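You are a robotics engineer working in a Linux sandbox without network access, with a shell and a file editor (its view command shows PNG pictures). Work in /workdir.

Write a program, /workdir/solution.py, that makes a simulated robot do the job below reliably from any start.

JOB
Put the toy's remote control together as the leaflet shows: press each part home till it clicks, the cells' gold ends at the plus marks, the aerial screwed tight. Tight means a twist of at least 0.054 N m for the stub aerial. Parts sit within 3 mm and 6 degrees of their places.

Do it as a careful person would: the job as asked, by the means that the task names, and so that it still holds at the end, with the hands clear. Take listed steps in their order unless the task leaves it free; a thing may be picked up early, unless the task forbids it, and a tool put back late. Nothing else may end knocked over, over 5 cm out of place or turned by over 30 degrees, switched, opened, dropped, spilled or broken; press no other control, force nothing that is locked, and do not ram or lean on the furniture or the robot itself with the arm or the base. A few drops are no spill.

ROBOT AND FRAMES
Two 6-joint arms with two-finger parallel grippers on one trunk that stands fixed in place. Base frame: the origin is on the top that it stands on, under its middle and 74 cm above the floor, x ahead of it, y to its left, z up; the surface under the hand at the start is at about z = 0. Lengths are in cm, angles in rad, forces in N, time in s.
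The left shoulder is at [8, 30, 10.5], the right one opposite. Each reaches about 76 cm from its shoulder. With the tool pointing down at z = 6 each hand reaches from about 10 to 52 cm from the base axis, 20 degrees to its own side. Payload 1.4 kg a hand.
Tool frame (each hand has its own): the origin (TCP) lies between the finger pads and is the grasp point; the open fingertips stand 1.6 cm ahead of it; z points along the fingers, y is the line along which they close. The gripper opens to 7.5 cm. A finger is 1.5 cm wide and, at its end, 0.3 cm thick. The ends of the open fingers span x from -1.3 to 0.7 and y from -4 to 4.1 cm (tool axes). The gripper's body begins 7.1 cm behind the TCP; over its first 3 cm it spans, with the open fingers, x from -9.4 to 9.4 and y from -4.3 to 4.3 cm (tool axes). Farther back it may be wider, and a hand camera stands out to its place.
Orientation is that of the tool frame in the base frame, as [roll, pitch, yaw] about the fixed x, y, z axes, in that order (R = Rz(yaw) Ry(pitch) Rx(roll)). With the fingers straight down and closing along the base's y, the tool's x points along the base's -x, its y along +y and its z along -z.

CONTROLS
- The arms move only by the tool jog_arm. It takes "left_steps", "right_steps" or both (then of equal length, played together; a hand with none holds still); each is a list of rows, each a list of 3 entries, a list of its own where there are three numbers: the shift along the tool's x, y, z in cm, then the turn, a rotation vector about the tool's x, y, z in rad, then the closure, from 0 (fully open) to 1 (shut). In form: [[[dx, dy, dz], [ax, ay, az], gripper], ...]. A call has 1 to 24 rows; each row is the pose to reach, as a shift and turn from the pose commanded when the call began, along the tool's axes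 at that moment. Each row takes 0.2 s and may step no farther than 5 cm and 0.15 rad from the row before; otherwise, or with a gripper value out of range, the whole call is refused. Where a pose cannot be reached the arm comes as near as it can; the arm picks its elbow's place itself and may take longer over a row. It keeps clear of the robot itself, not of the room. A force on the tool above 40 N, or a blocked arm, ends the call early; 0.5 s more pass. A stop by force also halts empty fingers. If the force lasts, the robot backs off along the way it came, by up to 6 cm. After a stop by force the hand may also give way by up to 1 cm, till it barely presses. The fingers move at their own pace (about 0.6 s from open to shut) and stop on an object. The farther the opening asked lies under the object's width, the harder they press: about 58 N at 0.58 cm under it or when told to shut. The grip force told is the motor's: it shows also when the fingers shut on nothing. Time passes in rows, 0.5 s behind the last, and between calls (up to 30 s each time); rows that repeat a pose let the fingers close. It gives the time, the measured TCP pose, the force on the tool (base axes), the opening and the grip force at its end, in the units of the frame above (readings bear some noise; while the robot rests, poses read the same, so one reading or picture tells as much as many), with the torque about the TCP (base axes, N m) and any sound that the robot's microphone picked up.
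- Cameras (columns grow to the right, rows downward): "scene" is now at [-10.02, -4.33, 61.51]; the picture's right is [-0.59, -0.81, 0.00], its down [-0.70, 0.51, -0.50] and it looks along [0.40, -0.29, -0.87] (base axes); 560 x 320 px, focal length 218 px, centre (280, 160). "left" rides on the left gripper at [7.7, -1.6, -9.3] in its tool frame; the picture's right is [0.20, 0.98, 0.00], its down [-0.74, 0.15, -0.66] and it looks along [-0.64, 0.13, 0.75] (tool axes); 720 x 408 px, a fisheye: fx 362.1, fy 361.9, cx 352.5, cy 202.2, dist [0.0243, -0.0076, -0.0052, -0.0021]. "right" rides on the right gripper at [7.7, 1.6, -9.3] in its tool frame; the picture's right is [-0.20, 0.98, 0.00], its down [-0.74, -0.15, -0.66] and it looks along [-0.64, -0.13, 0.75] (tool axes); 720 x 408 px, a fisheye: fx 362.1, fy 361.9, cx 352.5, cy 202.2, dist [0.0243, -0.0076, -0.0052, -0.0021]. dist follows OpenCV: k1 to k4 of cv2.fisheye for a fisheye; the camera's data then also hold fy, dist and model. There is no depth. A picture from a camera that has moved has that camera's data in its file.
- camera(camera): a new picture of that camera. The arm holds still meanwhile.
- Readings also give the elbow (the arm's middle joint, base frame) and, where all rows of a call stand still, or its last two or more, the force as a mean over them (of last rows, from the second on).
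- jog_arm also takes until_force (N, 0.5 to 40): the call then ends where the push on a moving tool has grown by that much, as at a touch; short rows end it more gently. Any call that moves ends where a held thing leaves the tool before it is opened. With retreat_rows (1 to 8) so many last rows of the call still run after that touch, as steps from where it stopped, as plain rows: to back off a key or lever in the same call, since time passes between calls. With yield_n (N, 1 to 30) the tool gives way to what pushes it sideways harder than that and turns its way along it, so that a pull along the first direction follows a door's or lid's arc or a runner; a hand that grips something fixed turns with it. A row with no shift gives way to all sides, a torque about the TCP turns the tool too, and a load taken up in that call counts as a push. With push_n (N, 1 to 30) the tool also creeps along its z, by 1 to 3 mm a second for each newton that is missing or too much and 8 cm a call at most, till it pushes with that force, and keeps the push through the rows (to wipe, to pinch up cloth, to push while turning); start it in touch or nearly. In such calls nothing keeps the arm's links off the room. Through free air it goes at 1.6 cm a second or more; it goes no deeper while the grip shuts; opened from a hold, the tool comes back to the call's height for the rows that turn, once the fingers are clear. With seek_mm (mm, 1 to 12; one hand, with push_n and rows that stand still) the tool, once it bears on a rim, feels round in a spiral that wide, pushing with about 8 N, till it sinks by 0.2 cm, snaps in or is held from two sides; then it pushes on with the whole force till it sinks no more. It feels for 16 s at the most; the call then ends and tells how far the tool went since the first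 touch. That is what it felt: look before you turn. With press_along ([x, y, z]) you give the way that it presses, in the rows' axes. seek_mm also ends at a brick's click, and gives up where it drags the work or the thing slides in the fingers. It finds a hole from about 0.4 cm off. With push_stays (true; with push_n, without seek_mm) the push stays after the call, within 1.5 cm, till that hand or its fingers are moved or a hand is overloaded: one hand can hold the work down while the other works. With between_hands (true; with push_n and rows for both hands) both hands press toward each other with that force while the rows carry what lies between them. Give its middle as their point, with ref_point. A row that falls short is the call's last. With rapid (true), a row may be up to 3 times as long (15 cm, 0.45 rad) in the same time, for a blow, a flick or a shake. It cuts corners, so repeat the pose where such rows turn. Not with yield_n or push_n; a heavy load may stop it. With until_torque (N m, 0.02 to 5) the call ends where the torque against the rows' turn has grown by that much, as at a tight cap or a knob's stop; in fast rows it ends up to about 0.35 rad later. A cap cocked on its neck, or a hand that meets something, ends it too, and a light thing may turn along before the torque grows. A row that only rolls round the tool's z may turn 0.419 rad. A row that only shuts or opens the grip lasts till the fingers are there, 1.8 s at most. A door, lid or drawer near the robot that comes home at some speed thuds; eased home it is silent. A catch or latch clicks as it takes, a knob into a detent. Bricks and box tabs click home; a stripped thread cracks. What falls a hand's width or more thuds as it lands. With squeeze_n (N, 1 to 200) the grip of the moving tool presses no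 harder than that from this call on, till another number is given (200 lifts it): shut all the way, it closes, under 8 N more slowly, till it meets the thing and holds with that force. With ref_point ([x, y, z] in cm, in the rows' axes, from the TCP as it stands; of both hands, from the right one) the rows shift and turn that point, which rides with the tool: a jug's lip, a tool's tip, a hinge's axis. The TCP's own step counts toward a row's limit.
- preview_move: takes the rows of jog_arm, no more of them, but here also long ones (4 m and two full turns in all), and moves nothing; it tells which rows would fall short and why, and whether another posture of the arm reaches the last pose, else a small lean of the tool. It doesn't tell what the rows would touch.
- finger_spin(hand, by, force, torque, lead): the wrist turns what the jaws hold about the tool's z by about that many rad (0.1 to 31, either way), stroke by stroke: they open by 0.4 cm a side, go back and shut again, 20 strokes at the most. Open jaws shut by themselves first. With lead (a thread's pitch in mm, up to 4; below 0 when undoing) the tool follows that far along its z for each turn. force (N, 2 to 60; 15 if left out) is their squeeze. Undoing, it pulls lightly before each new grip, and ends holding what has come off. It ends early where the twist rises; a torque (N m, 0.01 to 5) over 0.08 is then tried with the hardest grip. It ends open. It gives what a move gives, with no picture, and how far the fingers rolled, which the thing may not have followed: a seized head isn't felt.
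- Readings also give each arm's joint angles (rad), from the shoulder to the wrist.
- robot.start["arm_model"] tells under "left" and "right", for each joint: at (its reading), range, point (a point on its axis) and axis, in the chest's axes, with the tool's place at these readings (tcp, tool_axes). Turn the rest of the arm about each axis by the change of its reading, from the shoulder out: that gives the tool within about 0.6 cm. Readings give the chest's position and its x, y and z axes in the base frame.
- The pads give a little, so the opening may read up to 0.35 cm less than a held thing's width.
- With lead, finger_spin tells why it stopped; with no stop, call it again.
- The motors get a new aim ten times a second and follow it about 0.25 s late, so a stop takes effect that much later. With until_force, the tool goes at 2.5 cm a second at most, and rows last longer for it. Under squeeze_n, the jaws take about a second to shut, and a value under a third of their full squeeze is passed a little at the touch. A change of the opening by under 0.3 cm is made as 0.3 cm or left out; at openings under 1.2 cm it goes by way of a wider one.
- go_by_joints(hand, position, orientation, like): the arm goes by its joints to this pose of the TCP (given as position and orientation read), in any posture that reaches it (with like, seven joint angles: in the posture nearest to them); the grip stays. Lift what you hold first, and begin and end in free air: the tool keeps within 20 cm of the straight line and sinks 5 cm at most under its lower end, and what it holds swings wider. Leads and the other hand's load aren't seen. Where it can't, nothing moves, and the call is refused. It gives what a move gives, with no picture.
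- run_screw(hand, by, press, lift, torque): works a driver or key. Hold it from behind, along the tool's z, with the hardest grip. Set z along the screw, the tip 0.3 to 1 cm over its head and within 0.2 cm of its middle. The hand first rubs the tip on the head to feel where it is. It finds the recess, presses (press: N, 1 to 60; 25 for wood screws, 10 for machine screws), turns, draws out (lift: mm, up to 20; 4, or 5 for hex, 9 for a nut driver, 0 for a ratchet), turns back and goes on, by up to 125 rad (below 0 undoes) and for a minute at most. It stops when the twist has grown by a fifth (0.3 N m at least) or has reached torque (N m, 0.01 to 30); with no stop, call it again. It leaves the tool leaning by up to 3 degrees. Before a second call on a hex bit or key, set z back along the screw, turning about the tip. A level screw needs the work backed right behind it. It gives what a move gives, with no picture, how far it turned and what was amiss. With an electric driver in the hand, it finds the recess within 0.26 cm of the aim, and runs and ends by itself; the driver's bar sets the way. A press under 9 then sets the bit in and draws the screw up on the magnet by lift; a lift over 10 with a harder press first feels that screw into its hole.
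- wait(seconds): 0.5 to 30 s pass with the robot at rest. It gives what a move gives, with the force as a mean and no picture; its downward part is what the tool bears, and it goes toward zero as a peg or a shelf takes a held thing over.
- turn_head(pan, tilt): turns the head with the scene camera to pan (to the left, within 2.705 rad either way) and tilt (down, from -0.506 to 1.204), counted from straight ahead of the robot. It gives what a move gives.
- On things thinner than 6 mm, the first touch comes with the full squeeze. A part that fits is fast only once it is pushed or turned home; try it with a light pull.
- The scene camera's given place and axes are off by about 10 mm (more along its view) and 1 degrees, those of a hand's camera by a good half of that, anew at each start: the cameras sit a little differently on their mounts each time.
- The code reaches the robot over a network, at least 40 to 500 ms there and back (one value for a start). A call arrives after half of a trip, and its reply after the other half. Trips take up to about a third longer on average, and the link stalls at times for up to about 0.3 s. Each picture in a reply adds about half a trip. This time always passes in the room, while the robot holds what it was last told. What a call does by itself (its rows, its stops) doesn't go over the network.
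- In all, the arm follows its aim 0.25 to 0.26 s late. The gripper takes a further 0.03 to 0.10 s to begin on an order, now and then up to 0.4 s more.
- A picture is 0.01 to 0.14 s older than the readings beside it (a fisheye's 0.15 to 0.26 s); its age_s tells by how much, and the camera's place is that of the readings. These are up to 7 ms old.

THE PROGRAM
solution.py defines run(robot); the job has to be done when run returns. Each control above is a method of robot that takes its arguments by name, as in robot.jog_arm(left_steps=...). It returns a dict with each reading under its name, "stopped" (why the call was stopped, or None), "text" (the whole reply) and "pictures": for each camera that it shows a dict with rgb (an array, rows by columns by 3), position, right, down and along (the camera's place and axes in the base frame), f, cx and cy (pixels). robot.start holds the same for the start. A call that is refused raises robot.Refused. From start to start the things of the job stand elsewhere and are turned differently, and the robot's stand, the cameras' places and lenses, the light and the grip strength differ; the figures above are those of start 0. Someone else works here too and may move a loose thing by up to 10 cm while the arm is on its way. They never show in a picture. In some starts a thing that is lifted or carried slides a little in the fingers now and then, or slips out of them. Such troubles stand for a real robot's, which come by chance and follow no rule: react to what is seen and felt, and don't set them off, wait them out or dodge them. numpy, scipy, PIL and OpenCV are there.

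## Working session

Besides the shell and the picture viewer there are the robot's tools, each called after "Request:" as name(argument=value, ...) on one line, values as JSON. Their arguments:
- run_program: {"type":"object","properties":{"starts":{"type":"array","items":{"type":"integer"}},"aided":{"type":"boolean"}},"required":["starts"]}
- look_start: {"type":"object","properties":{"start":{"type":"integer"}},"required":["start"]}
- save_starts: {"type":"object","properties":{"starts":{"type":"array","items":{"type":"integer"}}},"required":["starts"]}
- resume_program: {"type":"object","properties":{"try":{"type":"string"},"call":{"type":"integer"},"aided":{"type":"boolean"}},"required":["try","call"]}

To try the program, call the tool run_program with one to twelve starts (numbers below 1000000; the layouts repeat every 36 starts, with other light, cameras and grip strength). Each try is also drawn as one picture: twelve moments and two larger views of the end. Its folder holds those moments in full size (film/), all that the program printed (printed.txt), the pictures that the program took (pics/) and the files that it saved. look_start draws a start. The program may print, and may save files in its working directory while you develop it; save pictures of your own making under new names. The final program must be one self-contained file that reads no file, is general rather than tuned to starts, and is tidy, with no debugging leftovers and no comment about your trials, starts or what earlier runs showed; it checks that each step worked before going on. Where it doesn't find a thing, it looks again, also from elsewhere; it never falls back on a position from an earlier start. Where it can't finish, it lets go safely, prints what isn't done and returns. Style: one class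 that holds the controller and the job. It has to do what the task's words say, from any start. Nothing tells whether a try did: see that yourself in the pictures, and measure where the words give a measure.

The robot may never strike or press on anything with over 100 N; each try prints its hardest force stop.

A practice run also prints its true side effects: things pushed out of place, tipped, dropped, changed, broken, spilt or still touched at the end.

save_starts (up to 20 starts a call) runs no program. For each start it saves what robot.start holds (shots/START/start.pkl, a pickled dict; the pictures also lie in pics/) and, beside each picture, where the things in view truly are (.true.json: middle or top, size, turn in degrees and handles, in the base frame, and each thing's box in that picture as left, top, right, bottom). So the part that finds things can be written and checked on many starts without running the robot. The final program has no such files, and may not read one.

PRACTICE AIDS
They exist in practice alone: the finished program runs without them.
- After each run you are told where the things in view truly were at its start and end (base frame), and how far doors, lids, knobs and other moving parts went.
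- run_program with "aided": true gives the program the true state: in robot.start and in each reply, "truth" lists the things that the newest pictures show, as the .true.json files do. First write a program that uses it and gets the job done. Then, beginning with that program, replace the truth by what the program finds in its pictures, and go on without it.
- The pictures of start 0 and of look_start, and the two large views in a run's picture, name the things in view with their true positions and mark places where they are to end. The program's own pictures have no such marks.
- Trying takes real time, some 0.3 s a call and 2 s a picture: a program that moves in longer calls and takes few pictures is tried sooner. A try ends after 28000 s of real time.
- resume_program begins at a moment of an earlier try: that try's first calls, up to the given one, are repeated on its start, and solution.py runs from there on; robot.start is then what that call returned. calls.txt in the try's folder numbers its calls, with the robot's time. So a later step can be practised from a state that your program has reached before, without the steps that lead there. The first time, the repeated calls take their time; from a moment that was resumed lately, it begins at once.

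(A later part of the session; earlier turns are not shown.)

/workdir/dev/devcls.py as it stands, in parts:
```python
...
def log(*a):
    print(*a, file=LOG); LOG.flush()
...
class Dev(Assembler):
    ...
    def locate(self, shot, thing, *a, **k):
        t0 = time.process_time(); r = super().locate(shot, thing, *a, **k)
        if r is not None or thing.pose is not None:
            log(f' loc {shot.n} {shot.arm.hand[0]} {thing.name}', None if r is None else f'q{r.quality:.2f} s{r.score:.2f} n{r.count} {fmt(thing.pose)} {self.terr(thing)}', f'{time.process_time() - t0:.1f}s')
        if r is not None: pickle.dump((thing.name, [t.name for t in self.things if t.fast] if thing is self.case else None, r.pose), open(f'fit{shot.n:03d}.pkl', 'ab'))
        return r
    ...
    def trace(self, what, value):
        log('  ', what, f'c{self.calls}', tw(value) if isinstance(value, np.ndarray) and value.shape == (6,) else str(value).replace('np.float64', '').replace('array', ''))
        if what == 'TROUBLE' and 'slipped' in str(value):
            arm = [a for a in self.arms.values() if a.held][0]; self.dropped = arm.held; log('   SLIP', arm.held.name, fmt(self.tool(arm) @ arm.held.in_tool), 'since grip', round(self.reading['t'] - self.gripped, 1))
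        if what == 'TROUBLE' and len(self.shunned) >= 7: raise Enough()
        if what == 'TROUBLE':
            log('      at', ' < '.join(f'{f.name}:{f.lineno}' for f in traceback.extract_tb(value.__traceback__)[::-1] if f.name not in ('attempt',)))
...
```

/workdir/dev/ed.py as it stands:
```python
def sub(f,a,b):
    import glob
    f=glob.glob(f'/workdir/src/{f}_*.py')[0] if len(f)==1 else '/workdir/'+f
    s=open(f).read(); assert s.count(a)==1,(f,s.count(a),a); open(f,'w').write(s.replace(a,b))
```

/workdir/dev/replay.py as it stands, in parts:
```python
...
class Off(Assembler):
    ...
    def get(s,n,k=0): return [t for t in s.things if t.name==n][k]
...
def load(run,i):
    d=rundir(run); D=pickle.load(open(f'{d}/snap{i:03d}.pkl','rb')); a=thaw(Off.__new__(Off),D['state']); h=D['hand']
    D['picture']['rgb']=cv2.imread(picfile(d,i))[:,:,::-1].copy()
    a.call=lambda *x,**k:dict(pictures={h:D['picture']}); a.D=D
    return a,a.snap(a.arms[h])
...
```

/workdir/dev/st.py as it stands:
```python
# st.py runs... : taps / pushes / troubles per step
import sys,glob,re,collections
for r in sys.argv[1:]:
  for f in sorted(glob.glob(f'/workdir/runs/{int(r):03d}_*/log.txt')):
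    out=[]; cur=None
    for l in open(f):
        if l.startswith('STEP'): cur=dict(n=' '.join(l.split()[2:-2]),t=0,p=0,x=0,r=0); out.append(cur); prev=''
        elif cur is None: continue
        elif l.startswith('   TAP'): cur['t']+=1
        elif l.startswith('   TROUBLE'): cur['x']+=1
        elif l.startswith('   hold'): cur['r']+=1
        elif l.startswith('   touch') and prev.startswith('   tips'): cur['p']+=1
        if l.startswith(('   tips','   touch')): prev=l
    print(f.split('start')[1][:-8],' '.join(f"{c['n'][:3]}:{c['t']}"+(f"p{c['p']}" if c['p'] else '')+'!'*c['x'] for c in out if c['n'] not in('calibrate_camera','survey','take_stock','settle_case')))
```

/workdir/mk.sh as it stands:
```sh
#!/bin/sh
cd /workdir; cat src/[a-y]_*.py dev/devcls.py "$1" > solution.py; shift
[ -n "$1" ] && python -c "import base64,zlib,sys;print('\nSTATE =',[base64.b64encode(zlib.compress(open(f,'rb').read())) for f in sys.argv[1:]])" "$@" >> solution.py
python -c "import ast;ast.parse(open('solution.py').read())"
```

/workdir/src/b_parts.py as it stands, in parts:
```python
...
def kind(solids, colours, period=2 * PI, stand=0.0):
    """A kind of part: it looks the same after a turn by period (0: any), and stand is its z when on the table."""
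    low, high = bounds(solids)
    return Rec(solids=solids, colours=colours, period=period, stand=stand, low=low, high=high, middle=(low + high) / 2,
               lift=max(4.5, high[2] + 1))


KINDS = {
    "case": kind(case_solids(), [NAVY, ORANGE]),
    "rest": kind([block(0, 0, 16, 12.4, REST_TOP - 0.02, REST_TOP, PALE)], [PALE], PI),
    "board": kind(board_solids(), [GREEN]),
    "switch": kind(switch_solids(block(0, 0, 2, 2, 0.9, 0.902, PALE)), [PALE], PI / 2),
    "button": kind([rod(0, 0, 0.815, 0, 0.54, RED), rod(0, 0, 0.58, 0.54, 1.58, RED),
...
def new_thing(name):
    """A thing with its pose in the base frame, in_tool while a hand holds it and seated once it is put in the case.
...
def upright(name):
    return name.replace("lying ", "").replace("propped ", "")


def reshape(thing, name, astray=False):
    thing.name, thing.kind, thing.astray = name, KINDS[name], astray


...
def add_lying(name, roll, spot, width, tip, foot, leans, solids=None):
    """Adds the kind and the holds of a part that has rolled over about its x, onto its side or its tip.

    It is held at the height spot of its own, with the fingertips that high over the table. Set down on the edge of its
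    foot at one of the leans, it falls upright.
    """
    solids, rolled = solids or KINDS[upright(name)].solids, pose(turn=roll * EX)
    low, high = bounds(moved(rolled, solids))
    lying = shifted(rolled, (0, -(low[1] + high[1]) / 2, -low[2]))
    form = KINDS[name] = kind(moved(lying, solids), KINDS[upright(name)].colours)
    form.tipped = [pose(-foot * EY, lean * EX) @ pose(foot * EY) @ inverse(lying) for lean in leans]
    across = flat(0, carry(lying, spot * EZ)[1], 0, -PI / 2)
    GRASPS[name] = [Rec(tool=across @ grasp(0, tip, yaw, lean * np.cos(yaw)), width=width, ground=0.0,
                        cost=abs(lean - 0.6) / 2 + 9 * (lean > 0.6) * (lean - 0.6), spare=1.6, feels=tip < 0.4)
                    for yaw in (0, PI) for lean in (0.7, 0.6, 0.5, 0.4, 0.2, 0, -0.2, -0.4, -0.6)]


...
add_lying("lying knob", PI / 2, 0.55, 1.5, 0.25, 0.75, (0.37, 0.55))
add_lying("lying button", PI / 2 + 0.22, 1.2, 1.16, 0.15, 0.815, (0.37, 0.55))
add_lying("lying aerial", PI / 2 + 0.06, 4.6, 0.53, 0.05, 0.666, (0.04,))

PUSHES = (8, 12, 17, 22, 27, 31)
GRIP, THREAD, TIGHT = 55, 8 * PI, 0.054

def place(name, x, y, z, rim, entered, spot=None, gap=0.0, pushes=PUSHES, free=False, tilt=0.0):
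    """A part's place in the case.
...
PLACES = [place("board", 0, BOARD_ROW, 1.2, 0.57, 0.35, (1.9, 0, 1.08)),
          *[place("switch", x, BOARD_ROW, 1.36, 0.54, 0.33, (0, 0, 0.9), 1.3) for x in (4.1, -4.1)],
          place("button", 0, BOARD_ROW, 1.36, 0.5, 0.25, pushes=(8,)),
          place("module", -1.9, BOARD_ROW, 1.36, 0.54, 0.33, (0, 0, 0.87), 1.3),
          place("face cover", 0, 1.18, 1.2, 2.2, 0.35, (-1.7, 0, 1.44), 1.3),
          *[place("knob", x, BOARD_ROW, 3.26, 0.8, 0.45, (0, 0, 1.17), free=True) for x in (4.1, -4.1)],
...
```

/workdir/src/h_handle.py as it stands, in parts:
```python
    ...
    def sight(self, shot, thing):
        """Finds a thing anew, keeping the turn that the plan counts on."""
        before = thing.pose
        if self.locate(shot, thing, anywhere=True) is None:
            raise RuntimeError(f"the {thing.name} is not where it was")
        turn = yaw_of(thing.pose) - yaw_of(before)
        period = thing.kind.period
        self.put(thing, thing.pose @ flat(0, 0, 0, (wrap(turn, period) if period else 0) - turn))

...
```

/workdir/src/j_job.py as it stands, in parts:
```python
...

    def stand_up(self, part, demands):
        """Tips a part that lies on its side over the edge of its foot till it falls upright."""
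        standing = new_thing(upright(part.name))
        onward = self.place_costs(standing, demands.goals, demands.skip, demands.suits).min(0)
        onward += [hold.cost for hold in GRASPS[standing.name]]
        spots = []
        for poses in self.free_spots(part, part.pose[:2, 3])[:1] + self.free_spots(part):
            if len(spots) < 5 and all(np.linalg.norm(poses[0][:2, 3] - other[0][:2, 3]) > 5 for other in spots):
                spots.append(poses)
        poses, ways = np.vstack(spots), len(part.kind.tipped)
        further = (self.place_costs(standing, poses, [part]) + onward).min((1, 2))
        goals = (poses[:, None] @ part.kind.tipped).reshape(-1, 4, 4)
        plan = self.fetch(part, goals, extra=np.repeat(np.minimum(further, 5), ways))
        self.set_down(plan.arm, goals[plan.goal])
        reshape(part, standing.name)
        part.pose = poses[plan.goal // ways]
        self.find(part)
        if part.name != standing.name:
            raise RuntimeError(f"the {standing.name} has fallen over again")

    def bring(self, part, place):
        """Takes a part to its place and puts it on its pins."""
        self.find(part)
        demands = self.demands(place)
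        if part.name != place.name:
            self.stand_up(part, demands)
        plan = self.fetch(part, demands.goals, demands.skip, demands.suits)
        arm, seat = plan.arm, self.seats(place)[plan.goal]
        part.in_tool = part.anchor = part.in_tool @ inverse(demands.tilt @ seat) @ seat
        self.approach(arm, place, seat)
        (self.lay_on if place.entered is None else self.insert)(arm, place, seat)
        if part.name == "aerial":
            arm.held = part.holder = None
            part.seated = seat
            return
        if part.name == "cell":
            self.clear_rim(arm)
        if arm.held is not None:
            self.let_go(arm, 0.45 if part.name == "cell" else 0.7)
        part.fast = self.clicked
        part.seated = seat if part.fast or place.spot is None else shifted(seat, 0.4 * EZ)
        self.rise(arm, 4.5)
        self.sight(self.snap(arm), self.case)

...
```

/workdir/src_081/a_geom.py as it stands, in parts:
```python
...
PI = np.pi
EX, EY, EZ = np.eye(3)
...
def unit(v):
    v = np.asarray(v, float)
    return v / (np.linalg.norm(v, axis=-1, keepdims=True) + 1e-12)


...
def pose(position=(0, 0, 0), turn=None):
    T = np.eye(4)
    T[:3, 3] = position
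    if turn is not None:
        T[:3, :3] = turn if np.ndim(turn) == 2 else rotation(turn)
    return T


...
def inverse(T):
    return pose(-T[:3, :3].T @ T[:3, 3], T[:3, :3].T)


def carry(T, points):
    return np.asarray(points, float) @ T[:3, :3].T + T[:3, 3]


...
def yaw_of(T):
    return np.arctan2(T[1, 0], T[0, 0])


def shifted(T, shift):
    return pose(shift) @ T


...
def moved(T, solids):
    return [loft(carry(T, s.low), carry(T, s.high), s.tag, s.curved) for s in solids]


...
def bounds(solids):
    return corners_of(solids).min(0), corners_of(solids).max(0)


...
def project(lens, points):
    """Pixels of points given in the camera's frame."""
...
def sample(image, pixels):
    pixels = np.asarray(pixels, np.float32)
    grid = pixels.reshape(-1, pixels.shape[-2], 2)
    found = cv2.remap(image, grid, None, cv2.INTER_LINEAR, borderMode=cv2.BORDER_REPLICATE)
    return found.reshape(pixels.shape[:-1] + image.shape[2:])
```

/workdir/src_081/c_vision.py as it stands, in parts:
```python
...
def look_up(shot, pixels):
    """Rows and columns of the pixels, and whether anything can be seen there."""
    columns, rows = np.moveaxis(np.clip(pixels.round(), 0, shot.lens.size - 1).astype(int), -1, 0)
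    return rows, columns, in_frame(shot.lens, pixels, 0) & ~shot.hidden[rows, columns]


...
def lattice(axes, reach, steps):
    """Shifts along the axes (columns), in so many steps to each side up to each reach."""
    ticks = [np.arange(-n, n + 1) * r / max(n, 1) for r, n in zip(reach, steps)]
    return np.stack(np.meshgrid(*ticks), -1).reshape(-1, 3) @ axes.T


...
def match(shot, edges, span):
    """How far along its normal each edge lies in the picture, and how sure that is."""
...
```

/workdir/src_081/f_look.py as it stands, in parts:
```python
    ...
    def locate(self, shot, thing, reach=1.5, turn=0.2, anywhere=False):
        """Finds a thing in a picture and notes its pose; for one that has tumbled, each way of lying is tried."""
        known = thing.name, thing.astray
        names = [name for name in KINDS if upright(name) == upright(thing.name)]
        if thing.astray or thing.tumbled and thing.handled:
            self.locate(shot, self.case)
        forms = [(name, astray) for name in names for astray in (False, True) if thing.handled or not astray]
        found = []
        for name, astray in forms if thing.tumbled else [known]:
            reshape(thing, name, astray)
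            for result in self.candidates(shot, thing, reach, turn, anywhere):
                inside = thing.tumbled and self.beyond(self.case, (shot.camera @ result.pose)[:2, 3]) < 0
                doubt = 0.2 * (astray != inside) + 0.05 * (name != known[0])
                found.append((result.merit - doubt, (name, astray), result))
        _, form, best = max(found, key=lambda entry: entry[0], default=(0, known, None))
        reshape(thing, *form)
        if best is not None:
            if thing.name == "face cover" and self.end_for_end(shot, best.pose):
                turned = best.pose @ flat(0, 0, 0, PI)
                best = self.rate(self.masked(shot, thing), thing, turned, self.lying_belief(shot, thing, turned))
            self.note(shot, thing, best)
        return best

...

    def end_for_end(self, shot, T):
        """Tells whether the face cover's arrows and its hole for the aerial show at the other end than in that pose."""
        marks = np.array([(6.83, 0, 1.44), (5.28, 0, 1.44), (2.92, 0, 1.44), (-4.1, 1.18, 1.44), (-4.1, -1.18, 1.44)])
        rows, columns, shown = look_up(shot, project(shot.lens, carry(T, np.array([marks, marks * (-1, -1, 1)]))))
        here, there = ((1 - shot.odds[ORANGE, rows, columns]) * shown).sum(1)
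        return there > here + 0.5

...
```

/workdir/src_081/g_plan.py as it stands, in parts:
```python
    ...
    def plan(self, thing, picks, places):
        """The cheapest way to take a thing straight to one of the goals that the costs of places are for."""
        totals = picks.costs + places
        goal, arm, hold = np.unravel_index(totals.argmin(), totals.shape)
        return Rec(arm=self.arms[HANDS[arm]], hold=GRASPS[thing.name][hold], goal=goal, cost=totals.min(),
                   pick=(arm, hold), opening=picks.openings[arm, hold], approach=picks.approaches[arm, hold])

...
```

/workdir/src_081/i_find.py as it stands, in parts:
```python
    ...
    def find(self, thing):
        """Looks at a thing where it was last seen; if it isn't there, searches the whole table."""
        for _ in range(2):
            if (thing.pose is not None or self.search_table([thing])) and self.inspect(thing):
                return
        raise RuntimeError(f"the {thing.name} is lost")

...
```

View /workdir/pics/m.png

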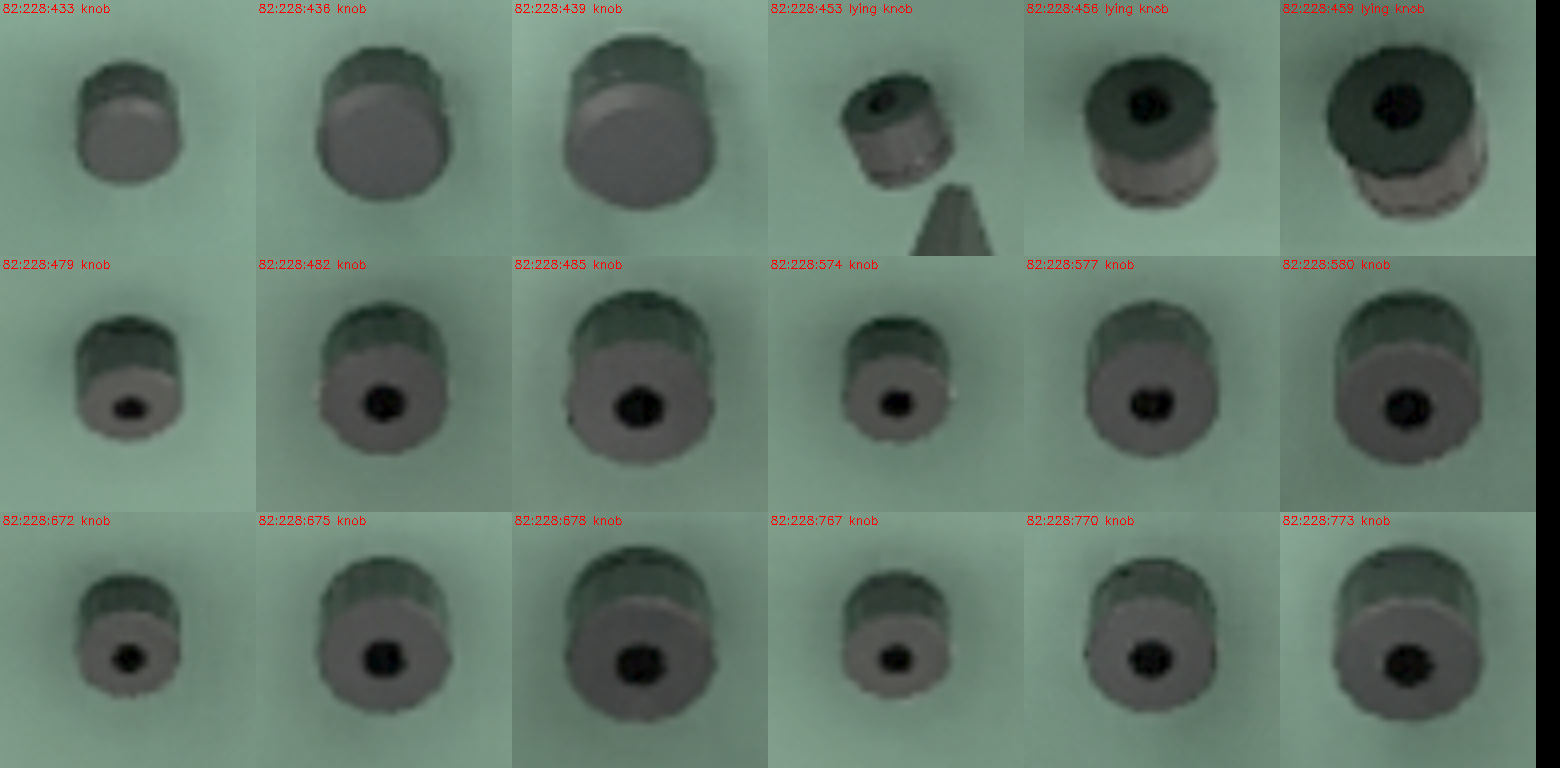

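```bash
cd /workdir && sed -n 1,135p src/c_vision.py
```

```text
# ---------------------------------------------------------------- finding parts in pictures

def pixel_grid(lens, step=1):
    return np.dstack(np.meshgrid(np.arange(0, lens.size[0], step), np.arange(0, lens.size[1], step)))


def table_colour(picture):
    """The colour of the table top before the robot, which serves as the white balance."""
    lens = lens_of(picture)
    ground = on_plane(lens, camera_of(picture), pixel_grid(lens, 3))
    rgb = picture["rgb"][::3, ::3].astype(float) + 4
    near = (abs(ground[..., 0] - 25) < 18) & (abs(ground[..., 1]) < 38)
    rgb = rgb[near & (rgb[..., 1] > 1.15 * rgb[..., 0]) & (rgb[..., 1] > 45)]
    hues = np.log(rgb[:, [0, 2]] / rgb[:, 1:2])
    typical = np.median(hues, 0)
    for radius in (0.1, 0.06, 0.04):
        alike = np.linalg.norm(hues - typical, axis=1) < radius
        typical = np.median(hues[alike], 0) if alike.any() else typical
    return np.exp([typical[0], 0, typical[1]]) * np.percentile(rgb[:, 1], 60)


def develop(picture, white, camera):
    """A picture with each pixel's odds of showing each of the colours."""
    ratio = ((picture["rgb"] + 4.0) / white).astype(np.float32)
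    logs = np.log(cv2.GaussianBlur(ratio, (0, 0), 0.6))
    light, red, blue = logs.mean(2), logs[..., 0] - logs[..., 1], logs[..., 2] - logs[..., 1]
    odds = np.zeros((STEEL + 1,) + light.shape, np.float32)
    for tag, l, r, b, spread in TONES:
        misfit = ((light - l) / 0.3) ** 2 + ((red - r) ** 2 + (blue - b) ** 2) / spread ** 2
        odds[tag] = np.maximum(odds[tag], (1 + misfit / 6) ** -4)
    odds /= odds.sum(0) + 0.002
    odds[STEEL] = odds[PALE] + odds[DARK]
    return Rec(lens=lens_of(picture), camera=camera, odds=odds, image=np.sqrt(ratio), light=light,
               hidden=np.zeros(light.shape, bool))


def paint(shot, solids, T, grow=2):
    """The pixels that the solids cover; T places them in the camera's frame."""
    mask = np.zeros(shot.light.shape, np.uint8)
    for s in solids:
        points = carry(T, np.vstack([s.low, s.high, (s.low + s.high) / 2]))
        points = points[points[:, 2] > 0.5]
        if len(points) > 2:
            cv2.fillConvexPoly(mask, cv2.convexHull(project(shot.lens, points).round().astype(np.int32)), 1)
    return cv2.dilate(mask, np.ones((2 * grow + 1,) * 2, np.uint8)) > 0


def look_up(shot, pixels):
    """Rows and columns of the pixels, and whether anything can be seen there."""
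    columns, rows = np.moveaxis(np.clip(pixels.round(), 0, shot.lens.size - 1).astype(int), -1, 0)
    return rows, columns, in_frame(shot.lens, pixels, 0) & ~shot.hidden[rows, columns]


def probes_of(solids, T, count, others=()):
    """Points on what shows of a body and on a rim around it, with their tags (-1: rim) and weights."""
    corners = carry(T, corners_of(solids))
    ahead = unit(corners.mean(0))
    across = unit(np.cross(EY, ahead))
    axes = np.array([across, np.cross(ahead, across), ahead])
    seen = corners @ axes.T
    seen = np.clip(seen[:, :2] / np.maximum(seen[:, 2:], 1.0), -0.8, 0.8)
    step = np.sqrt(ConvexHull(seen).volume / count)
    ticks = [np.arange(low - 3 * step, high + 3 * step, step) for low, high in zip(seen.min(0), seen.max(0))]
    grid = np.dstack(np.meshgrid(*ticks))
    rays = unit(np.dstack([grid, np.ones(grid.shape[:2])]).reshape(-1, 3) @ axes)
    depth, tags, _, bodies = cast([(solids, T)], rays)
    inside = (bodies == 0).reshape(grid.shape[:2])
    gap, nearest = distance_transform_edt(~inside, return_indices=True)
    depth = depth.reshape(inside.shape)[tuple(nearest)].ravel()
    keep = (gap.ravel() < 2.3) & (cast(others, rays)[0] > depth)
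    keep |= not keep.any()
    tags = np.where(bodies == 0, tags, -1)[keep]
    weights = 1 / np.sqrt(np.bincount(tags + 1)[tags + 1] + 3)
    return Rec(points=carry(inverse(T), rays[keep] * depth[keep, None]), tags=tags, weights=weights / weights.sum())


def likeness(shot, probes, colours, poses, doubt=0.3):
    """How well the picture's colours agree with a body at each of the poses, from -1 to 1."""
    points = probes.points @ poses[:, :3, :3].transpose(0, 2, 1) + poses[:, None, :3, 3]
    rows, columns, shown = look_up(shot, project(shot.lens, points))
    own = sum(shot.odds[colour, rows, columns] for colour in colours)
    agree = np.where(probes.tags < 0, 1 - own, shot.odds[probes.tags, rows, columns])
    weights = probes.weights * shown
    return ((2 * agree - 1) * weights).sum(1) / ((1 - doubt) * weights.sum(1) + doubt)


def search(shot, solids, colours, T, shifts, turns=(0.0,), count=200):
    """The best of the poses that the shifts (camera's axes) and the turns about its own z make of T."""
    found = []
    for turn in turns:
        turned = T @ flat(0, 0, 0, turn)
        poses = np.repeat(turned[None], len(shifts), 0)
        poses[:, :3, 3] += shifts
        scores = likeness(shot, probes_of(solids, turned, count), colours, poses)
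        found.append((scores.max(), poses[scores.argmax()]))
    return max(found, key=lambda entry: entry[0])


def lattice(axes, reach, steps):
    """Shifts along the axes (columns), in so many steps to each side up to each reach."""
    ticks = [np.arange(-n, n + 1) * r / max(n, 1) for r, n in zip(reach, steps)]
    return np.stack(np.meshgrid(*ticks), -1).reshape(-1, 3) @ axes.T


def visible_edges(shot, solids, T, others, spacing):
    """The body's edge points that show, with their pixels, normals and the tags on either side."""
    points, directions = edge_points(solids, inverse(T)[:3, 3], spacing)
    seen = carry(T, points)
    pixels = project(shot.lens, seen)
    normals = unit(project(shot.lens, seen + 0.01 * directions @ T[:3, :3].T) - pixels)[:, ::-1] * (1, -1)
    keep = in_frame(shot.lens, pixels, 3) & look_up(shot, pixels)[2]
    points, seen, pixels, normals = points[keep], seen[keep], pixels[keep], normals[keep]
    rays = [unit(seen)] + [rays_of(shot.lens, pixels + side * normals) for side in (-0.7, 0.7)]
    depth, tags, faces, bodies = [np.reshape(a, (3, len(points)) + a.shape[1:])
                                  for a in cast([(solids, T)] + list(others), np.vstack(rays))]
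    depth = np.minimum(depth, 1e3)
    grazed = abs((faces[0] * rays[0]).sum(1)) < 0.2
    keep = depth[0] > np.linalg.norm(seen, axis=1) - np.where(grazed, 0.2, 0.03)
    keep &= (tags[1] != tags[2]) | ((faces[1] * faces[2]).sum(1) < 0.9) | (abs(depth[1] - depth[2]) > 0.3)
    keep &= (bodies[1:] == 0).any(0)
    tags = tags[1:, keep]
    contrast = (tags[0] != tags[1]) & ~((tags.max(0) == STEEL) & np.isin(tags.min(0), (PALE, DARK)))
    return Rec(points=points[keep], pixels=pixels[keep], normals=normals[keep], tags=tags, contrast=contrast)


def match(shot, edges, span):
    """How far along its normal each edge lies in the picture, and how sure that is."""
    steps = np.arange(-span - 1.5, span + 1.51, 0.25)
    line = edges.pixels[:, None] + steps[:, None] * edges.normals[:, None]
    along = (edges.normals[:, ::-1] * (1, -1))[:, None]
    profile = sum(sample(shot.image, line + k * along) for k in (-1, 0, 1)) / 3
    slope = np.linalg.norm(profile[:, 4:] - profile[:, :-4], axis=2)
    slope = cv2.GaussianBlur(slope, (7, 1), 1.5, sigmaY=0.01)[:, 3:-3]
```

```bash
cd /workdir && cat > /tmp/t2.py <<'EOF'
exec(open('/workdir/dev/replay.py').read())
import re,random
def measure(shot,name,T):
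    K=KINDS[name]; out=[]
    frame=np.eye(4)
    if name=='lying knob':
        rolled=pose(turn=PI/2*EX); low,high=bounds(moved(rolled,KINDS['knob'].solids)); frame=shifted(rolled,(0,-(low[1]+high[1])/2,-low[2]))
    U=T@frame; facing=-unit(U[:3,3])@U[:3,2]
    pts=lattice(np.eye(3),(0.35,0.35,0),(5,5,0))+1.17*EZ*(facing>0)
    rows,cols,shown=look_up(shot,project(shot.lens,carry(U,pts))); L=shot.light[rows,cols]
    return round(facing,2),round(float(np.percentile(L,75)-L.min()),2),round(float(L.min()),1),round(shown.mean(),1),round(np.linalg.norm(T[:3,3]))
res=[]
dirs=sorted(glob.glob('/workdir/runs/08[0-2]_*')+glob.glob('/workdir/runs/078_*'))+['/workdir/runs/049_start166']
for d in dirs:
    run=f"{int(os.path.basename(d)[:3])}:{d.split('start')[-1]}"
    ids=[int(l.split()[1]) for l in open(d+'/log.txt') if re.match(r' loc \d+ . (lying )?knob q',l)]
    ids=sorted(set(ids))
    if not run.endswith(('228','166')): ids=random.Random(1).sample(ids,min(5,len(ids)))
    for i in ids:
        try: a,shot=load(run,i)
        except Exception as e: continue
        F=[]
        try:
            f=open(f'{d}/fit{i:03d}.pkl','rb')
            while 1: F.append(pickle.load(f))
        except (EOFError,FileNotFoundError): pass
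        for n,_,T in F:
            if 'knob' in n: res.append((run,i,n,*measure(shot,n,T)))
norm=[r for r in res if not r[0].endswith(('228','166'))]
print(len(norm),np.percentile([r[4] for r in norm],[50,90,99,100]))
for r in sorted(norm,key=lambda r:-r[4])[:8]: print(r)
print([(r[0][-3:],r[1],r[2][0],float(r[3]),r[4],r[7]) for r in res if r not in norm])
EOF
OMP_NUM_THREADS=1 python /tmp/t2.py 2>&1 | sed 's/np.float64//g'
```

```text
274 [0.1  0.2  0.33 0.88]
('81:225', 44, 'knob', (0.66), 0.88, -1.2, (0.3), 41)
('80:214', 45, 'knob', (0.66), 0.47, -1.3, (0.1), 42)
('82:237', 420, 'knob', (0.86), 0.36, -1.9, (1.0), 16)
('81:218', 41, 'knob', (0.54), 0.32, -1.0, (1.0), 43)
('82:234', 437, 'knob', (0.86), 0.32, -1.6, (1.0), 16)
('78:201', 43, 'knob', (0.45), 0.29, -1.0, (1.0), 51)
('81:226', 38, 'knob', (0.45), 0.27, -1.1, (1.0), 52)
('80:206', 542, 'knob', (0.92), 0.26, -1.2, (1.0), 16)
[('228', 43, 'k', 0.47, 0.12, 50), ('228', 47, 'k', 0.56, 0.09, 42), ('228', 49, 'k', 0.63, 0.08, 37), ('228', 51, 'k', 0.84, 0.08, 21), ('228', 53, 'k', 0.82, 0.07, 21), ('228', 394, 'k', 0.85, 0.06, 20), ('228', 399, 'k', 0.89, 0.16, 17), ('228', 402, 'k', 0.86, 0.19, 15), ('228', 433, 'k', 0.84, 0.06, 21), ('228', 436, 'k', 0.89, 0.16, 17), ('228', 439, 'k', 0.85, 0.13, 15), ('228', 453, 'l', 0.55, 1.17, 23), ('228', 456, 'l', 0.85, 1.38, 17), ('228', 459, 'l', 0.88, 1.29, 15), ('228', 479, 'k', 0.71, 2.2, 21), ('228', 482, 'k', 0.87, 2.18, 17), ('228', 485, 'k', 0.86, 2.36, 15), ('228', 574, 'k', 0.83, 2.29, 21), ('228', 577, 'k', 0.89, 2.24, 17), ('228', 580, 'k', 0.85, 2.03, 15), ('228', 672, 'k', 0.84, 2.32, 21), ('228', 675, 'k', 0.89, 2.3, 17), ('228', 678, 'k', 0.86, 1.98, 15), ('228', 767, 'k', 0.83, 2.33, 21), ('228', 770, 'k', 0.88, 2.15, 17), ('228', 773, 'k', 0.85, 2.07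, 15), ('228', 856, 'k', 0.83, 2.31, 21), ('228', 860, 'k', 0.77, 2.0, 19), ('228', 865, 'k', 0.73, 1.88, 16), ('228', 946, 'k', 0.82, 2.3, 21), ('228', 949, 'k', 0.89, 2.07, 17), ('228', 954, 'k', 0.85, 1.94, 15), ('228', 1044, 'k', 0.82, 2.41, 21), ('228', 1048, 'k', 0.77, 2.23, 19), ('228', 1052, 'k', 0.73, 1.76, 16), ('166', 39, 'k', 0.67, 0.12, 41), ('166', 43, 'k', 0.79, 0.11, 36), ('166', 43, 'k', 0.81, 0.07, 35), ('166', 45, 'k', 0.76, 0.1, 36), ('166', 50, 'k', 0.68, 0.08, 35), ('166', 56, 'k', 0.8, 0.09, 35), ('166', 68, 'k', 0.56, 0.27, 43), ('166', 70, 'k', 0.69, 0.08, 33), ('166', 80, 'k', 0.71, 0.11, 32), ('166', 88, 'k', 0.57, 0.15, 40), ('166', 102, 'k', 0.68, 0.07, 33), ('166', 104, 'k', 0.49, 0.22, 46), ('166', 104, 'k', 0.89, 0.07, 26), ('166', 574, 'k', 0.84, 0.1, 21), ('166', 577, 'k', 0.89, 0.14, 18), ('166', 580, 'k', 0.85, 0.23, 16), ('166', 580, 'k', 0.85, 0.16, 16), ('166', 627, 'k', 0.82, 0.13, 31), ('166', 652, 'k', 0.83, 0.08, 31), ('166', 664, 'k', 0.84, 0.06, 31), ('166', 733, 'k', 0.95, 0.1, 24), ('166', 735, 'k', 0.78, 0.09, 23), ('166', 747, 'k', 0.82, 0.08, 34), ('166', 757, 'k', 0.79, 0.12, 36), ('166', 767, 'k', 0.74, 0.06, 38), ('166', 777, 'k', 0.68, 0.11, 41), ('166', 792, 'k', 0.83, 0.08, 34), ('166', 800, 'k', 0.8, 0.04, 35), ('166', 812, 'k', 0.75, 0.09, 38), ('166', 822, 'k', 0.68, 0.07, 42), ('166', 843, 'k', 0.95, 0.11, 24), ('166', 854, 'k', 0.83, 0.09, 34), ('166', 864, 'k', 0.67, 0.08, 42), ('166', 866, 'k', 0.79, 0.1, 36), ('166', 901, 'k', 0.73, 0.1, 33), ('166', 905, 'k', 0.76, 0.07, 31), ('166', 927, 'k', 0.68, 0.17, 41), ('166', 949, 'k', 0.81, 0.11, 35), ('166', 951, 'k', 0.8, 0.08, 23), ('166', 957, 'k', 0.97, 0.23, 18), ('166', 960, 'k', 0.98, 0.13, 16), ('166', 960, 'k', 0.98, 0.11, 16), ('166', 978, 'k', 0.86, 2.25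, 20), ('166', 981, 'k', 0.88, 1.95, 18), ('166', 983, 'k', 0.85, 1.84, 16), ('166', 983, 'k', 0.85, 1.86, 16), ('166', 1082, 'k', 0.85, 2.26, 21), ('166', 1085, 'k', 0.89, 2.19, 18), ('166', 1087, 'k', 0.85, 2.07, 16), ('166', 1087, 'k', 0.85, 2.03, 16), ('166', 1174, 'k', 0.85, 2.51, 21), ('166', 1177, 'k', 0.88, 2.01, 18), ('166', 1179, 'k', 0.85, 1.81, 16), ('166', 1179, 'k', 0.85, 1.81, 16)]
```

```bash
cd /workdir && cat > /tmp/e3.py <<'EOF'
exec(open('dev/ed.py').read())
sub('b', '''               lift=max(4.5, high[2] + 1))''', '''               lift=max(4.5, high[2] + 1), frame=np.eye(4))''')
sub('b', '''    return name.replace("lying ", "").replace("propped ", "")''', '''    return name.replace("lying ", "").replace("propped ", "").replace("upturned ", "")''')
sub('b', '''    """Adds the kind and the holds of a part that has rolled over about its x, onto its side or its tip.

    It is held at the height spot of its own, with the fingertips that high over the table. Set down on the edge of its
    foot at one of the leans, it falls upright.
    """''', '''    """Adds the kind and the holds of a part that has rolled over about its x, onto its side, its tip or its head.

    It is held at the height spot of its own, with the fingertips that high over the table. Set down on an edge at one
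    of the leans, it falls upright, or from its head onto its side.
    """''')
sub('b', '''    form = KINDS[name] = kind(moved(lying, solids), KINDS[upright(name)].colours)
    form.tipped = [pose(-foot * EY, lean * EX) @ pose(foot * EY) @ inverse(lying) for lean in leans]
''', '''    form = KINDS[name] = kind(moved(lying, solids), KINDS[upright(name)].colours)
    form.frame, form.fallen = lying, "lying " * (roll == PI) + upright(name)
    tipped = [pose(-foot * EY, lean * EX) @ pose(foot * EY) for lean in leans]
    form.tipped = [shifted(T, -bounds(moved(T, solids))[0][2] * EZ) @ inverse(lying) for T in tipped]
''')
sub('b', '''add_lying("lying button"''', '''add_lying("upturned knob", PI, 0.55, 1.5, 0.25, 0.75, (1.88,))
add_lying("lying button"''')
sub('b', '''add_lying("lying aerial", PI / 2 + 0.06, 4.6, 0.53, 0.05, 0.666, (0.04,))
''', '''add_lying("lying aerial", PI / 2 + 0.06, 4.6, 0.53, 0.05, 0.666, (0.04,))
KINDS["upturned knob"].period = 0
OTHER_END_UP = {"knob": "upturned knob", "upturned knob": "knob"}
''')
sub('f', '''            if thing.name == "face cover" and self.end_for_end(shot, best.pose):
                turned''', '''            if self.end_for_end(shot, thing, best.pose):
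                reshape(thing, OTHER_END_UP.get(thing.name, thing.name), thing.astray)
                turned''')
sub('f', '''    def end_for_end(self, shot, T):
        """Tells whether the face cover's arrows and its hole for the aerial show at the other end than in that pose."""
        marks''', '''    def end_for_end(self, shot, thing, T):
        """Tells whether a knob's bore or the face cover's arrows and hole show at the other end than in that pose."""
        if upright(thing.name) == "knob":
            T = T @ thing.kind.frame
            facing = -unit(T[:3, 3]) @ T[:3, 2]
            end = lattice(np.eye(3), (0.35, 0.35, 0), (5, 5, 0)) + (facing > 0) * KINDS["knob"].high * EZ
            rows, columns, shown = look_up(shot, project(shot.lens, carry(T, end)))
            bore = np.percentile(shot.light[rows, columns], 75) - shot.light[rows, columns].min() > 0.75
            return shown.all() and abs(facing) > 0.4 and np.linalg.norm(T[:3, 3]) < 28 and bore == (facing > 0)
        marks''')
sub('f', '''        return there > here + 0.5''', '''        return thing is self.face and there > here + 0.5''')
sub('h', '''        before = thing.pose
        if self.locate(shot, thing, anywhere=True) is None:
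            raise RuntimeError(f"the {thing.name} is not where it was")''', '''        before, name = thing.pose, thing.name
        if self.locate(shot, thing, anywhere=True) is None or thing.name != name:
            raise RuntimeError(f"the {name} is not where it was")''')
sub('j', '''    def stand_up(self, part, demands):
        """Tips a part that lies on its side over the edge of its foot till it falls upright."""
        standing = new_thing(upright(part.name))''', '''    def tip_over(self, part, demands):
        """Tips a part that does not stand over an edge, till it falls upright or at least onto its side."""
        standing, fallen = new_thing(upright(part.name)), part.kind.fallen''')
sub('j', '''        reshape(part, standing.name)
        part.pose = poses[plan.goal // ways]
        self.find(part)
        if part.name != standing.name:
            raise RuntimeError(f"the {standing.name} has fallen over again")''', '''        reshape(part, fallen)
        part.pose = poses[plan.goal // ways]
        self.find(part)
        if part.name != fallen:
            raise RuntimeError(f"the {standing.name} has fallen another way")''')
sub('j', '''        if part.name != place.name:
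            self.stand_up(part, demands)''', '''        while part.name != place.name:
            self.tip_over(part, demands)''')
EOF
python /tmp/e3.py; grep -n "stand_up" dev/*.py | head -3; cat > /tmp/t3.py <<'EOF'
exec(open('/workdir/dev/replay.py').read())
for n,k in KINDS.items():
    if hasattr(k,'tipped'): print(n,k.fallen,[T[:3,3].round(2).tolist() for T in k.tipped])
for i in (433,453,456,459,479,482,574):
    a,shot=load('82:228',i); k=[t for t in a.things if t.place is PLACES[7]][0]
    n=k.name; r=a.locate(shot,k,3.0,0.3,anywhere=True); print(i,n,'->',k.name,round(r.merit,2),round(np.degrees(yaw_of(k.pose))))
EOF
OMP_NUM_THREADS=1 python /tmp/t3.py; grep -n "^ *4[3-5][0-9] " runs/082_start228/calls.txt | sed -n 15,26p | cut -c1-100
```

```text
lying switch switch [[0.0, -1.48, 1.24], [0.0, -1.7, 1.13]]
propped switch switch [[0.0, -1.29, 1.48], [0.0, -1.55, 1.4]]
lying knob knob [[0.0, -0.96, 0.55], [0.0, -1.06, 0.5]]
upturned knob lying knob [[0.0, -2.09, 0.66]]
lying button button [[0.0, -1.09, 0.99], [0.0, -1.26, 0.92]]
lying aerial aerial [[0.0, -0.68, 3.62]]
433 knob -> knob 1.67 17
453 knob -> lying knob 1.56 123
456 lying knob -> lying knob 1.55 120
459 lying knob -> lying knob 1.47 122
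479 knob -> upturned knob 1.57 -143
482 knob -> upturned knob 1.55 -152
574 knob -> upturned knob 1.55 -57
444:444 738.3 s jog_arm
445:445 739.5 s jog_arm
446:446 740.6 s jog_arm
447:447 742.2 s jog_arm
448:448 749.7 s jog_arm
449:449 750.8 s jog_arm
450:450 753.3 s jog_arm
451:451 753.5 s camera
452:452 756.2 s jog_arm
453:453 756.5 s camera
454:454 763.5 s jog_arm
455:455 765.3 s jog_arm
```

```bash
cd /workdir && cat dev/none.py; ls dev; python - <<'EOF'
exec(open('/workdir/dev/replay.py').read())
for i in (453,479): pickle.dump(pickle.load(open(f'runs/082_start228/snap{i}.pkl','rb'))['state'],open(f'/tmp/s228_{i}.pkl','wb'))
EOF
cat > dev/stop12.py <<'EOF'
_run = run
def run(robot): _run(robot, 12)
EOF
./mk.sh dev/stop12.py /tmp/s228_453.pkl /tmp/s228_479.pkl
```

```text
an1.py
base.py
bc.py
case.pkl
case_cams.npy
cat.py
col0.pkl
col0.py
d1a.pkl
d1b.pkl
data1.py
devcls.py
ed.py
edges.py
exs.py
f_prev.py
fing.pkl
fing0.py
fing1.py
fingV.pkl
fit0.py
fit_battery-cell.pkl
fit_battery-cover.pkl
fit_circuit-board.pkl
fit_face-cover.pkl
fit_horn-button.pkl
fit_lever-knob.pkl
fit_lever-switch.pkl
fit_parts-rest.pkl
fit_radio-module.pkl
fit_remote-control-case.pkl
fit_stub-aerial.pkl
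fkdata.pkl
fkerr.py
kin.py
lay.py
leaf.py
lg.sh
lib.py
lint.py
m_all.py
m_case.py
m_case2.py
m_ref.py
mkl.sh
mock.py
mont.py
none.py
old
ov.sh
p2c.py
par_battery-cell.pkl
par_battery-cover.pkl
par_circuit-board.pkl
par_face-cover.pkl
par_horn-button.pkl
par_lever-knob.pkl
par_lever-switch.pkl
par_parts-rest.pkl
par_radio-module.pkl
par_stub-aerial.pkl
pick.py
plot.py
probe.py
r_aer.py
r_cell.py
raw.py
refit.py
replay.py
show.py
smoke.sh
st.py
stc.py
sweep.py
sweep_21.pkl
sweep_3.pkl
t1.py
t2.py
t3.py
t4.py
t5.py
t6.py
t_again.py
t_bias.py
t_bias2.py
t_bias3.py
t_bias4.py
t_bias5.py
t_cal.py
t_cov.py
t_fing.py
t_h2.py
t_ik.py
t_loc.py
t_miss.py
t_reach.py
top.py
x_lay.py
x_prev.py
x_prev2.py
x_prev3.py
x_rub.py
x_seek.py
x_survey.py
xl.sh
```

Request:
resume_program(try="082_start228", call=479, aided=true)

```text
start 228: the program ran to its end; ended at 973 s after 107 calls; force stops 0; side effects: none; picture: runs/083_start228/film.png
truly, at the start (base frame, cm): remote control case middle [23.0, -2.8, 1.7], turned -150.0 degrees; horn button middle [38.4, -11.6, 0.9], turned 100.0 degrees; battery cell middle [8.7, 12.2, 0.7], turned 145.0 degrees; battery cell middle [27.4, 25.7, 1.0], turned 61.0 degrees; circuit board middle [30.3, 15.9, 2.0], turned -102.0 degrees; lever switch middle [11.9, -19.2, 1.0], turned 55.0 degrees; lever switch middle [29.4, -18.6, 1.0], turned 54.0 degrees; radio module middle [31.9, -12.9, 0.5], turned 41.0 degrees; face cover middle [24.4, -46.4, 0.7], turned 172.0 degrees; lever knob middle [38.5, -40.1, 0.6], turned 156.0 degrees; lever knob middle [16.0, -15.0, 0.6], turned 99.0 degrees; stub aerial middle [22.8, 10.5, 4.2], turned -102.0 degrees; battery cover middle [28.6, -32.3, 0.6], turned 57.0 degrees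; parts rest middle [27.0, 15.6, 0.8], turned -102.0 degrees; remote control leaflet middle [54.8, -9.2, 13.3], turned -88.0 degrees; core pin holder middle [26.0, 66.5, 1.0], turned -90.0 degrees
truly, at the end (base frame, cm): remote control case middle [23.0, -2.8, 1.7], turned -150.0 degrees; horn button middle [23.6, -3.8, 2.2], turned -2.0 degrees; battery cell middle [8.7, 12.2, 0.7], turned 145.0 degrees; battery cell middle [27.4, 25.7, 1.0], turned 61.0 degrees; lever switch middle [20.0, -5.8, 2.7], turned -151.0 degrees; lever switch middle [27.1, -1.7, 2.7], turned -61.0 degrees; face cover middle [23.6, -3.8, 1.9], turned -150.0 degrees; lever knob middle [27.1, -1.7, 3.9], turned 54.0 degrees; lever knob middle [20.0, -5.8, 3.9], turned -96.0 degrees; stub aerial middle [22.8, 10.5, 4.2], turned -102.0 degrees; battery cover middle [28.6, -32.3, 0.6], turned 57.0 degrees; parts rest middle [27.0, 15.6, 0.8], turned -102.0 degrees; remote control leaflet middle [54.8, -9.2, 13.3], turned -88.0 degrees; core pin holder middle [26.0, 66.5, 1.0], turned -90.0 degrees
```

```bash
cd /workdir && cat runs/083_start228/log.txt | grep -v "miss\|held\|floor\|hold" | sed -E 's/([0-9]\.[0-9]{2})[0-9]+/\1/g' | cut -c1-150 | head -50; python dev/st.py 80 82 2>&1 | tail -30 | cut -c1-200
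```

```text
STEP 12 knob CHECKPOINT 479
 loc 481 r upturned knob q0.94 s0.66 n87 [38.11, -18.04, -0.21, 0.0, 0.2, -134.33] e0.1 0.2s
   plan c481 ('upturned knob', 'right', (1.32), (0.0), None)
 loc 484 r upturned knob q0.89 s0.69 n94 [38.07, -17.84, -0.2, 0.76, -0.2, -150.68] e0.1 0.1s
 loc 488 r upturned knob q0.90 s0.71 n87 [38.14, -17.95, -0.19, 0.46, -0.25, -115.8] e0.1 0.1s
   touch c491 -5.54 20.71 0.67 179.89 36.01 -74.74 F -1.2 0.1 3.7 o 3.06
   grip c494 1.39 57.3 [-0.8, 0.0, 2.6]
   touch c499 -2.39 7.46 0.75 -71.6 0.5 -0.27 F -0.4 0.2 2.5 o 1.39
 loc 503 r lying knob q0.84 s0.66 n70 [29.04, -8.76, -0.25, 0.04, -0.0, -150.79] e0.2 0.2s
   plan c503 ('lying knob', 'left', (1.49), (0.0), None)
 loc 507 l lying knob q0.95 s0.72 n107 [28.91, -9.47, -0.07, 0.16, 0.05, -148.57] e0.7 0.2s
 loc 512 l lying knob q0.87 s0.72 n133 [28.9, -9.29, 0.16, -0.08, 0.09, -149.09] e0.6 0.2s
   touch c517 -2.04 8.65 0.88 179.49 29.45 -89.88 F -1.0 0.6 2.6 o 3.15
   grip c522 1.39 57.5 [-0.2, -0.1, -0.1]
   touch c529 -9.21 8.37 0.95 -60.0 1.1 -90.86 F -1.2 -1.4 3.3 o 1.39
 loc 535 r knob q0.94 s0.72 n104 [34.61, -5.76, -0.23, -0.26, 0.06, 135.44] e0.1 0.1s
   plan c535 ('knob', 'right', (0.0), (0.0), None)
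 loc 538 r knob q0.94 s0.71 n134 [34.47, -5.81, -0.1, -0.42, -0.68, 129.3] e0.1 0.2s
 loc 542 r knob q0.95 s0.67 n143 [34.51, -6.02, -0.07, -0.2, -0.15, 132.55] e0.1 0.2s
   touch c547 -8.63 8.53 0.26 -178.89 0.21 45.12 F -0.1 0.7 2.4 o 3.08
   grip c553 1.39 57.6 [-0.2, -0.2, 0.3]
 loc 556 r case q0.85 s0.52 n1237 [22.82, -2.75, 0.19, -0.81, -0.37, -149.53] e0.2 0.2s
 loc 559 r case q0.80 s0.55 n1171 [22.95, -2.81, 0.17, -0.94, -0.24, -149.89] e0.0 0.2s
 loc 561 r case q0.81 s0.59 n1120 [22.93, -2.82, 0.14, -1.02, -0.47, -149.88] e0.1 0.2s
   touch c563 -4.2 1.15 3.86 -0.33 0.27 -0.26 F -0.3 -0.1 4.9 o 1.39
 loc 564 r case q0.82 s0.62 n1105 [22.94, -2.78, 0.13, -1.14, -0.39, -149.81] e0.0 0.2s
   TAP c564 -4.12 1.18 3.9 -1.2 -0.8 -0.34 F -0.3 -0.1 4.9 o 1.39
      truth [([-4.26, 1.42, 4.7], [4.1, 5.3], -156, 0), ([4.1, 1.1, 3.9], [3.3, 4.5], 54, 0)]
   press c565 -4.04 1.12 3.8 -1.45 -0.79 -0.23 F -0.9 -0.5 12.0 o 1.39
   press c566 -4.12 1.18 3.88 -1.19 -0.54 -0.35 F -0.5 0.4 3.9 o 1.39
 loc 567 r case q0.82 s0.63 n1118 [22.93, -2.79, 0.12, -1.06, -0.4, -149.88] e0.1 0.2s
   TAP c567 -4.14 1.18 3.89 -1.24 -0.6 -0.3 F -0.5 0.4 3.9 o 1.39
      truth [([-4.26, 1.42, 4.7], [4.1, 5.3], -156, 0), ([4.1, 1.1, 3.9], [3.3, 4.5], 54, 0)]
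   touch c569 -4.03 1.05 4.03 -0.31 -0.29 0.11 F 0.2 0.7 4.4 o 1.39
 loc 570 r case q0.81 s0.59 n1111 [22.84, -2.71, 0.15, -1.06, -0.37, -149.65] e0.2 0.2s
   TAP c570 -4.06 1.19 4.01 -0.08 -0.71 -0.1 F 0.2 0.7 4.4 o 1.39
      truth [([-4.17, 1.37, 4.7], [4.1, 5.3], -156, 1), ([4.1, 1.1, 3.9], [3.3, 4.5], 54, 0)]
   press c571 -3.98 1.16 3.86 -0.16 -0.94 -0.1 F -0.7 -1.3 10.8 o 1.39
   press c572 -4.09 1.21 3.97 0.08 -0.76 -0.1 F -0.2 -0.2 6.0 o 1.39
 loc 573 r case q0.82 s0.60 n1126 [22.86, -2.72, 0.11, -1.06, -0.44, -149.63] e0.1 0.2s
   TAP c573 -4.07 1.19 4.02 0.11 -0.66 -0.07 F -0.2 -0.2 6.0 o 1.39
      truth [([-4.22, 1.28, 4.7], [4.1, 5.3], -156, 1), ([4.1, 1.1, 3.9], [3.3, 4.5], 54, 0)]
   touch c575 -4.11 0.96 4.08 0.04 -0.24 0.03 F -0.1 0.7 3.8 o 1.39
 loc 576 r case q0.80 s0.58 n1120 [22.87, -2.74, 0.15, -1.03, -0.37, -149.68] e0.1 0.2s
   TAP c576 -4.12 0.94 4.03 0.26 -0.58 0.02 F -0.1 0.7 3.8 o 1.39
      truth [([-4.24, 1.06, 4.7], [4.0, 5.3], -156, 1), ([4.1, 1.1, 3.9], [3.3, 4.5], 54, 0)]
   touch c578 -4.09 1.1 3.38 0.04 -0.12 0.01 F 0.4 -0.6 3.9 o 1.39
 loc 579 r case q0.81 s0.62 n1140 [22.95, -2.77, 0.16, -1.08, -0.38, -149.75] e0.0 0.2s
   TAP c579 -4.04 1.04 3.38 0.23 -0.37 0.12 F 0.4 -0.6 3.9 o 1.39
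      truth [([-4.1, 1.1, 4.0], [3.4, 4.6], -156, 2), ([4.1, 1.1, 3.9], [3.3, 4.5], 54, 0)]
204 boa:2 swi:3 swi:1 but:2 mod:2 fac:1 kno:3 kno:3 aer:3 cel:1p1 cel:1p1 bat:1p1
205 boa:1 swi:1 swi:1 but:3 mod:3 fac:2 kno:1 kno:1 aer:2 cel:1p1 cel:1p1 bat:1p1
206 boa:2 swi:1! swi:1 but:2 mod:2 fac:1 kno:2 kno:6 aer:2 cel:1p1 cel:1p1 bat:2p1
207 boa:2 swi:13 swi:1 but:2 mod:1 fac:1 kno:3 kno:1 aer:2 cel:1p1 cel:1p1 bat:3p1
208 boa:1 swi:1 swi:5 but:3 mod:6 fac:18! kno:2 kno:6! aer:2 cel:1p1 cel:1p1!!!!!! bat:4p1
209 boa:1 swi:2 swi:2 but:2 mod:1 fac:1 kno:3 kno:5 aer:2 cel:1p1 cel:1p1 bat:2p1
210 boa:1 swi:1 swi:2 but:2 mod:4 fac:2 kno:5 kno:3 aer:3 cel:1p1! cel:1p1 bat:1p1
211 boa:1 swi:1 swi:2 but:2 mod:1 fac:1 kno:4 kno:5 aer:0! cel:1p1 cel:1p1!! bat:3p1
212 boa:1 swi:3 swi:5 but:3 mod:1 fac:1 kno:1 kno:3 aer:2 cel:1p1 cel:1p1 bat:2p1
213 boa:1 swi:3 swi:1 but:3 mod:1 fac:1 kno:1 kno:3 aer:2 cel:1p1 cel:1p1 bat:2p1
214 boa:1 swi:2 swi:3! but:2 mod:13 fac:2 kno:3 kno:2 aer:2 cel:1p1 cel:1p1 bat:1p1
215 boa:1 swi:5 swi:2! but:17! mod:1!!!! fac:1 kno:6 kno:6 aer:2 cel:1p1 cel:1p1 bat:1p1
228 boa:1 swi:2 swi:1 but:3 mod:1 fac:1 kno:2 kno:112!!!!!!!!
229 boa:1 swi:1 swi:1 but:2 mod:1 fac:1 kno:1 kno:1 aer:3! cel:1p1 cel:1p1 bat:4p1
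230 boa:1 swi:1 swi:1 but:3 mod:2 fac:1 kno:2 kno:1 aer:2 cel:1p1 cel:1p1 bat:6p1
231 boa:5 swi:2 swi:2! but:2 mod:2 fac:1 kno:1! kno:3 aer:3 cel:1p1 cel:1p1 bat:4p1
232 boa:1 swi:2 swi:1 but:4 mod:2 fac:1 kno:1 kno:1 aer:2 cel:1p1 cel:1p1 bat:2p1
233 boa:1 swi:3 swi:3 but:3 mod:2 fac:1 kno:3 kno:1 aer:3 cel:1p1 cel:1p1 bat:3p1
234 boa:1 swi:1 swi:1 but:2 mod:3 fac:1 kno:2 kno:1! aer:3 cel:1p1 cel:1p1 bat:2p1
235 boa:2 swi:1 swi:4! but:2 mod:1 fac:1 kno:2 kno:1 aer:2 cel:1p1 cel:1p1 bat:1p1
236 boa:3 swi:1! swi:6p1 but:2 mod:1 fac:1 kno:3 kno:3 aer:2 cel:1p1 cel:1p1 bat:3p1
237 boa:2 swi:2 swi:1 but:2 mod:1 fac:1 kno:1 kno:1 aer:2 cel:1p1 cel:1p1 bat:1p1
238 boa:2 swi:1 swi:1 but:3 mod:2 fac:3 kno:3 kno:1 aer:2! cel:1p1 cel:1p1 bat:1p1
239 boa:1 swi:1 swi:1 but:2 mod:1 fac:1 kno:1 kno:1 aer:2 cel:1p1 cel:1p1 bat:1p1
```

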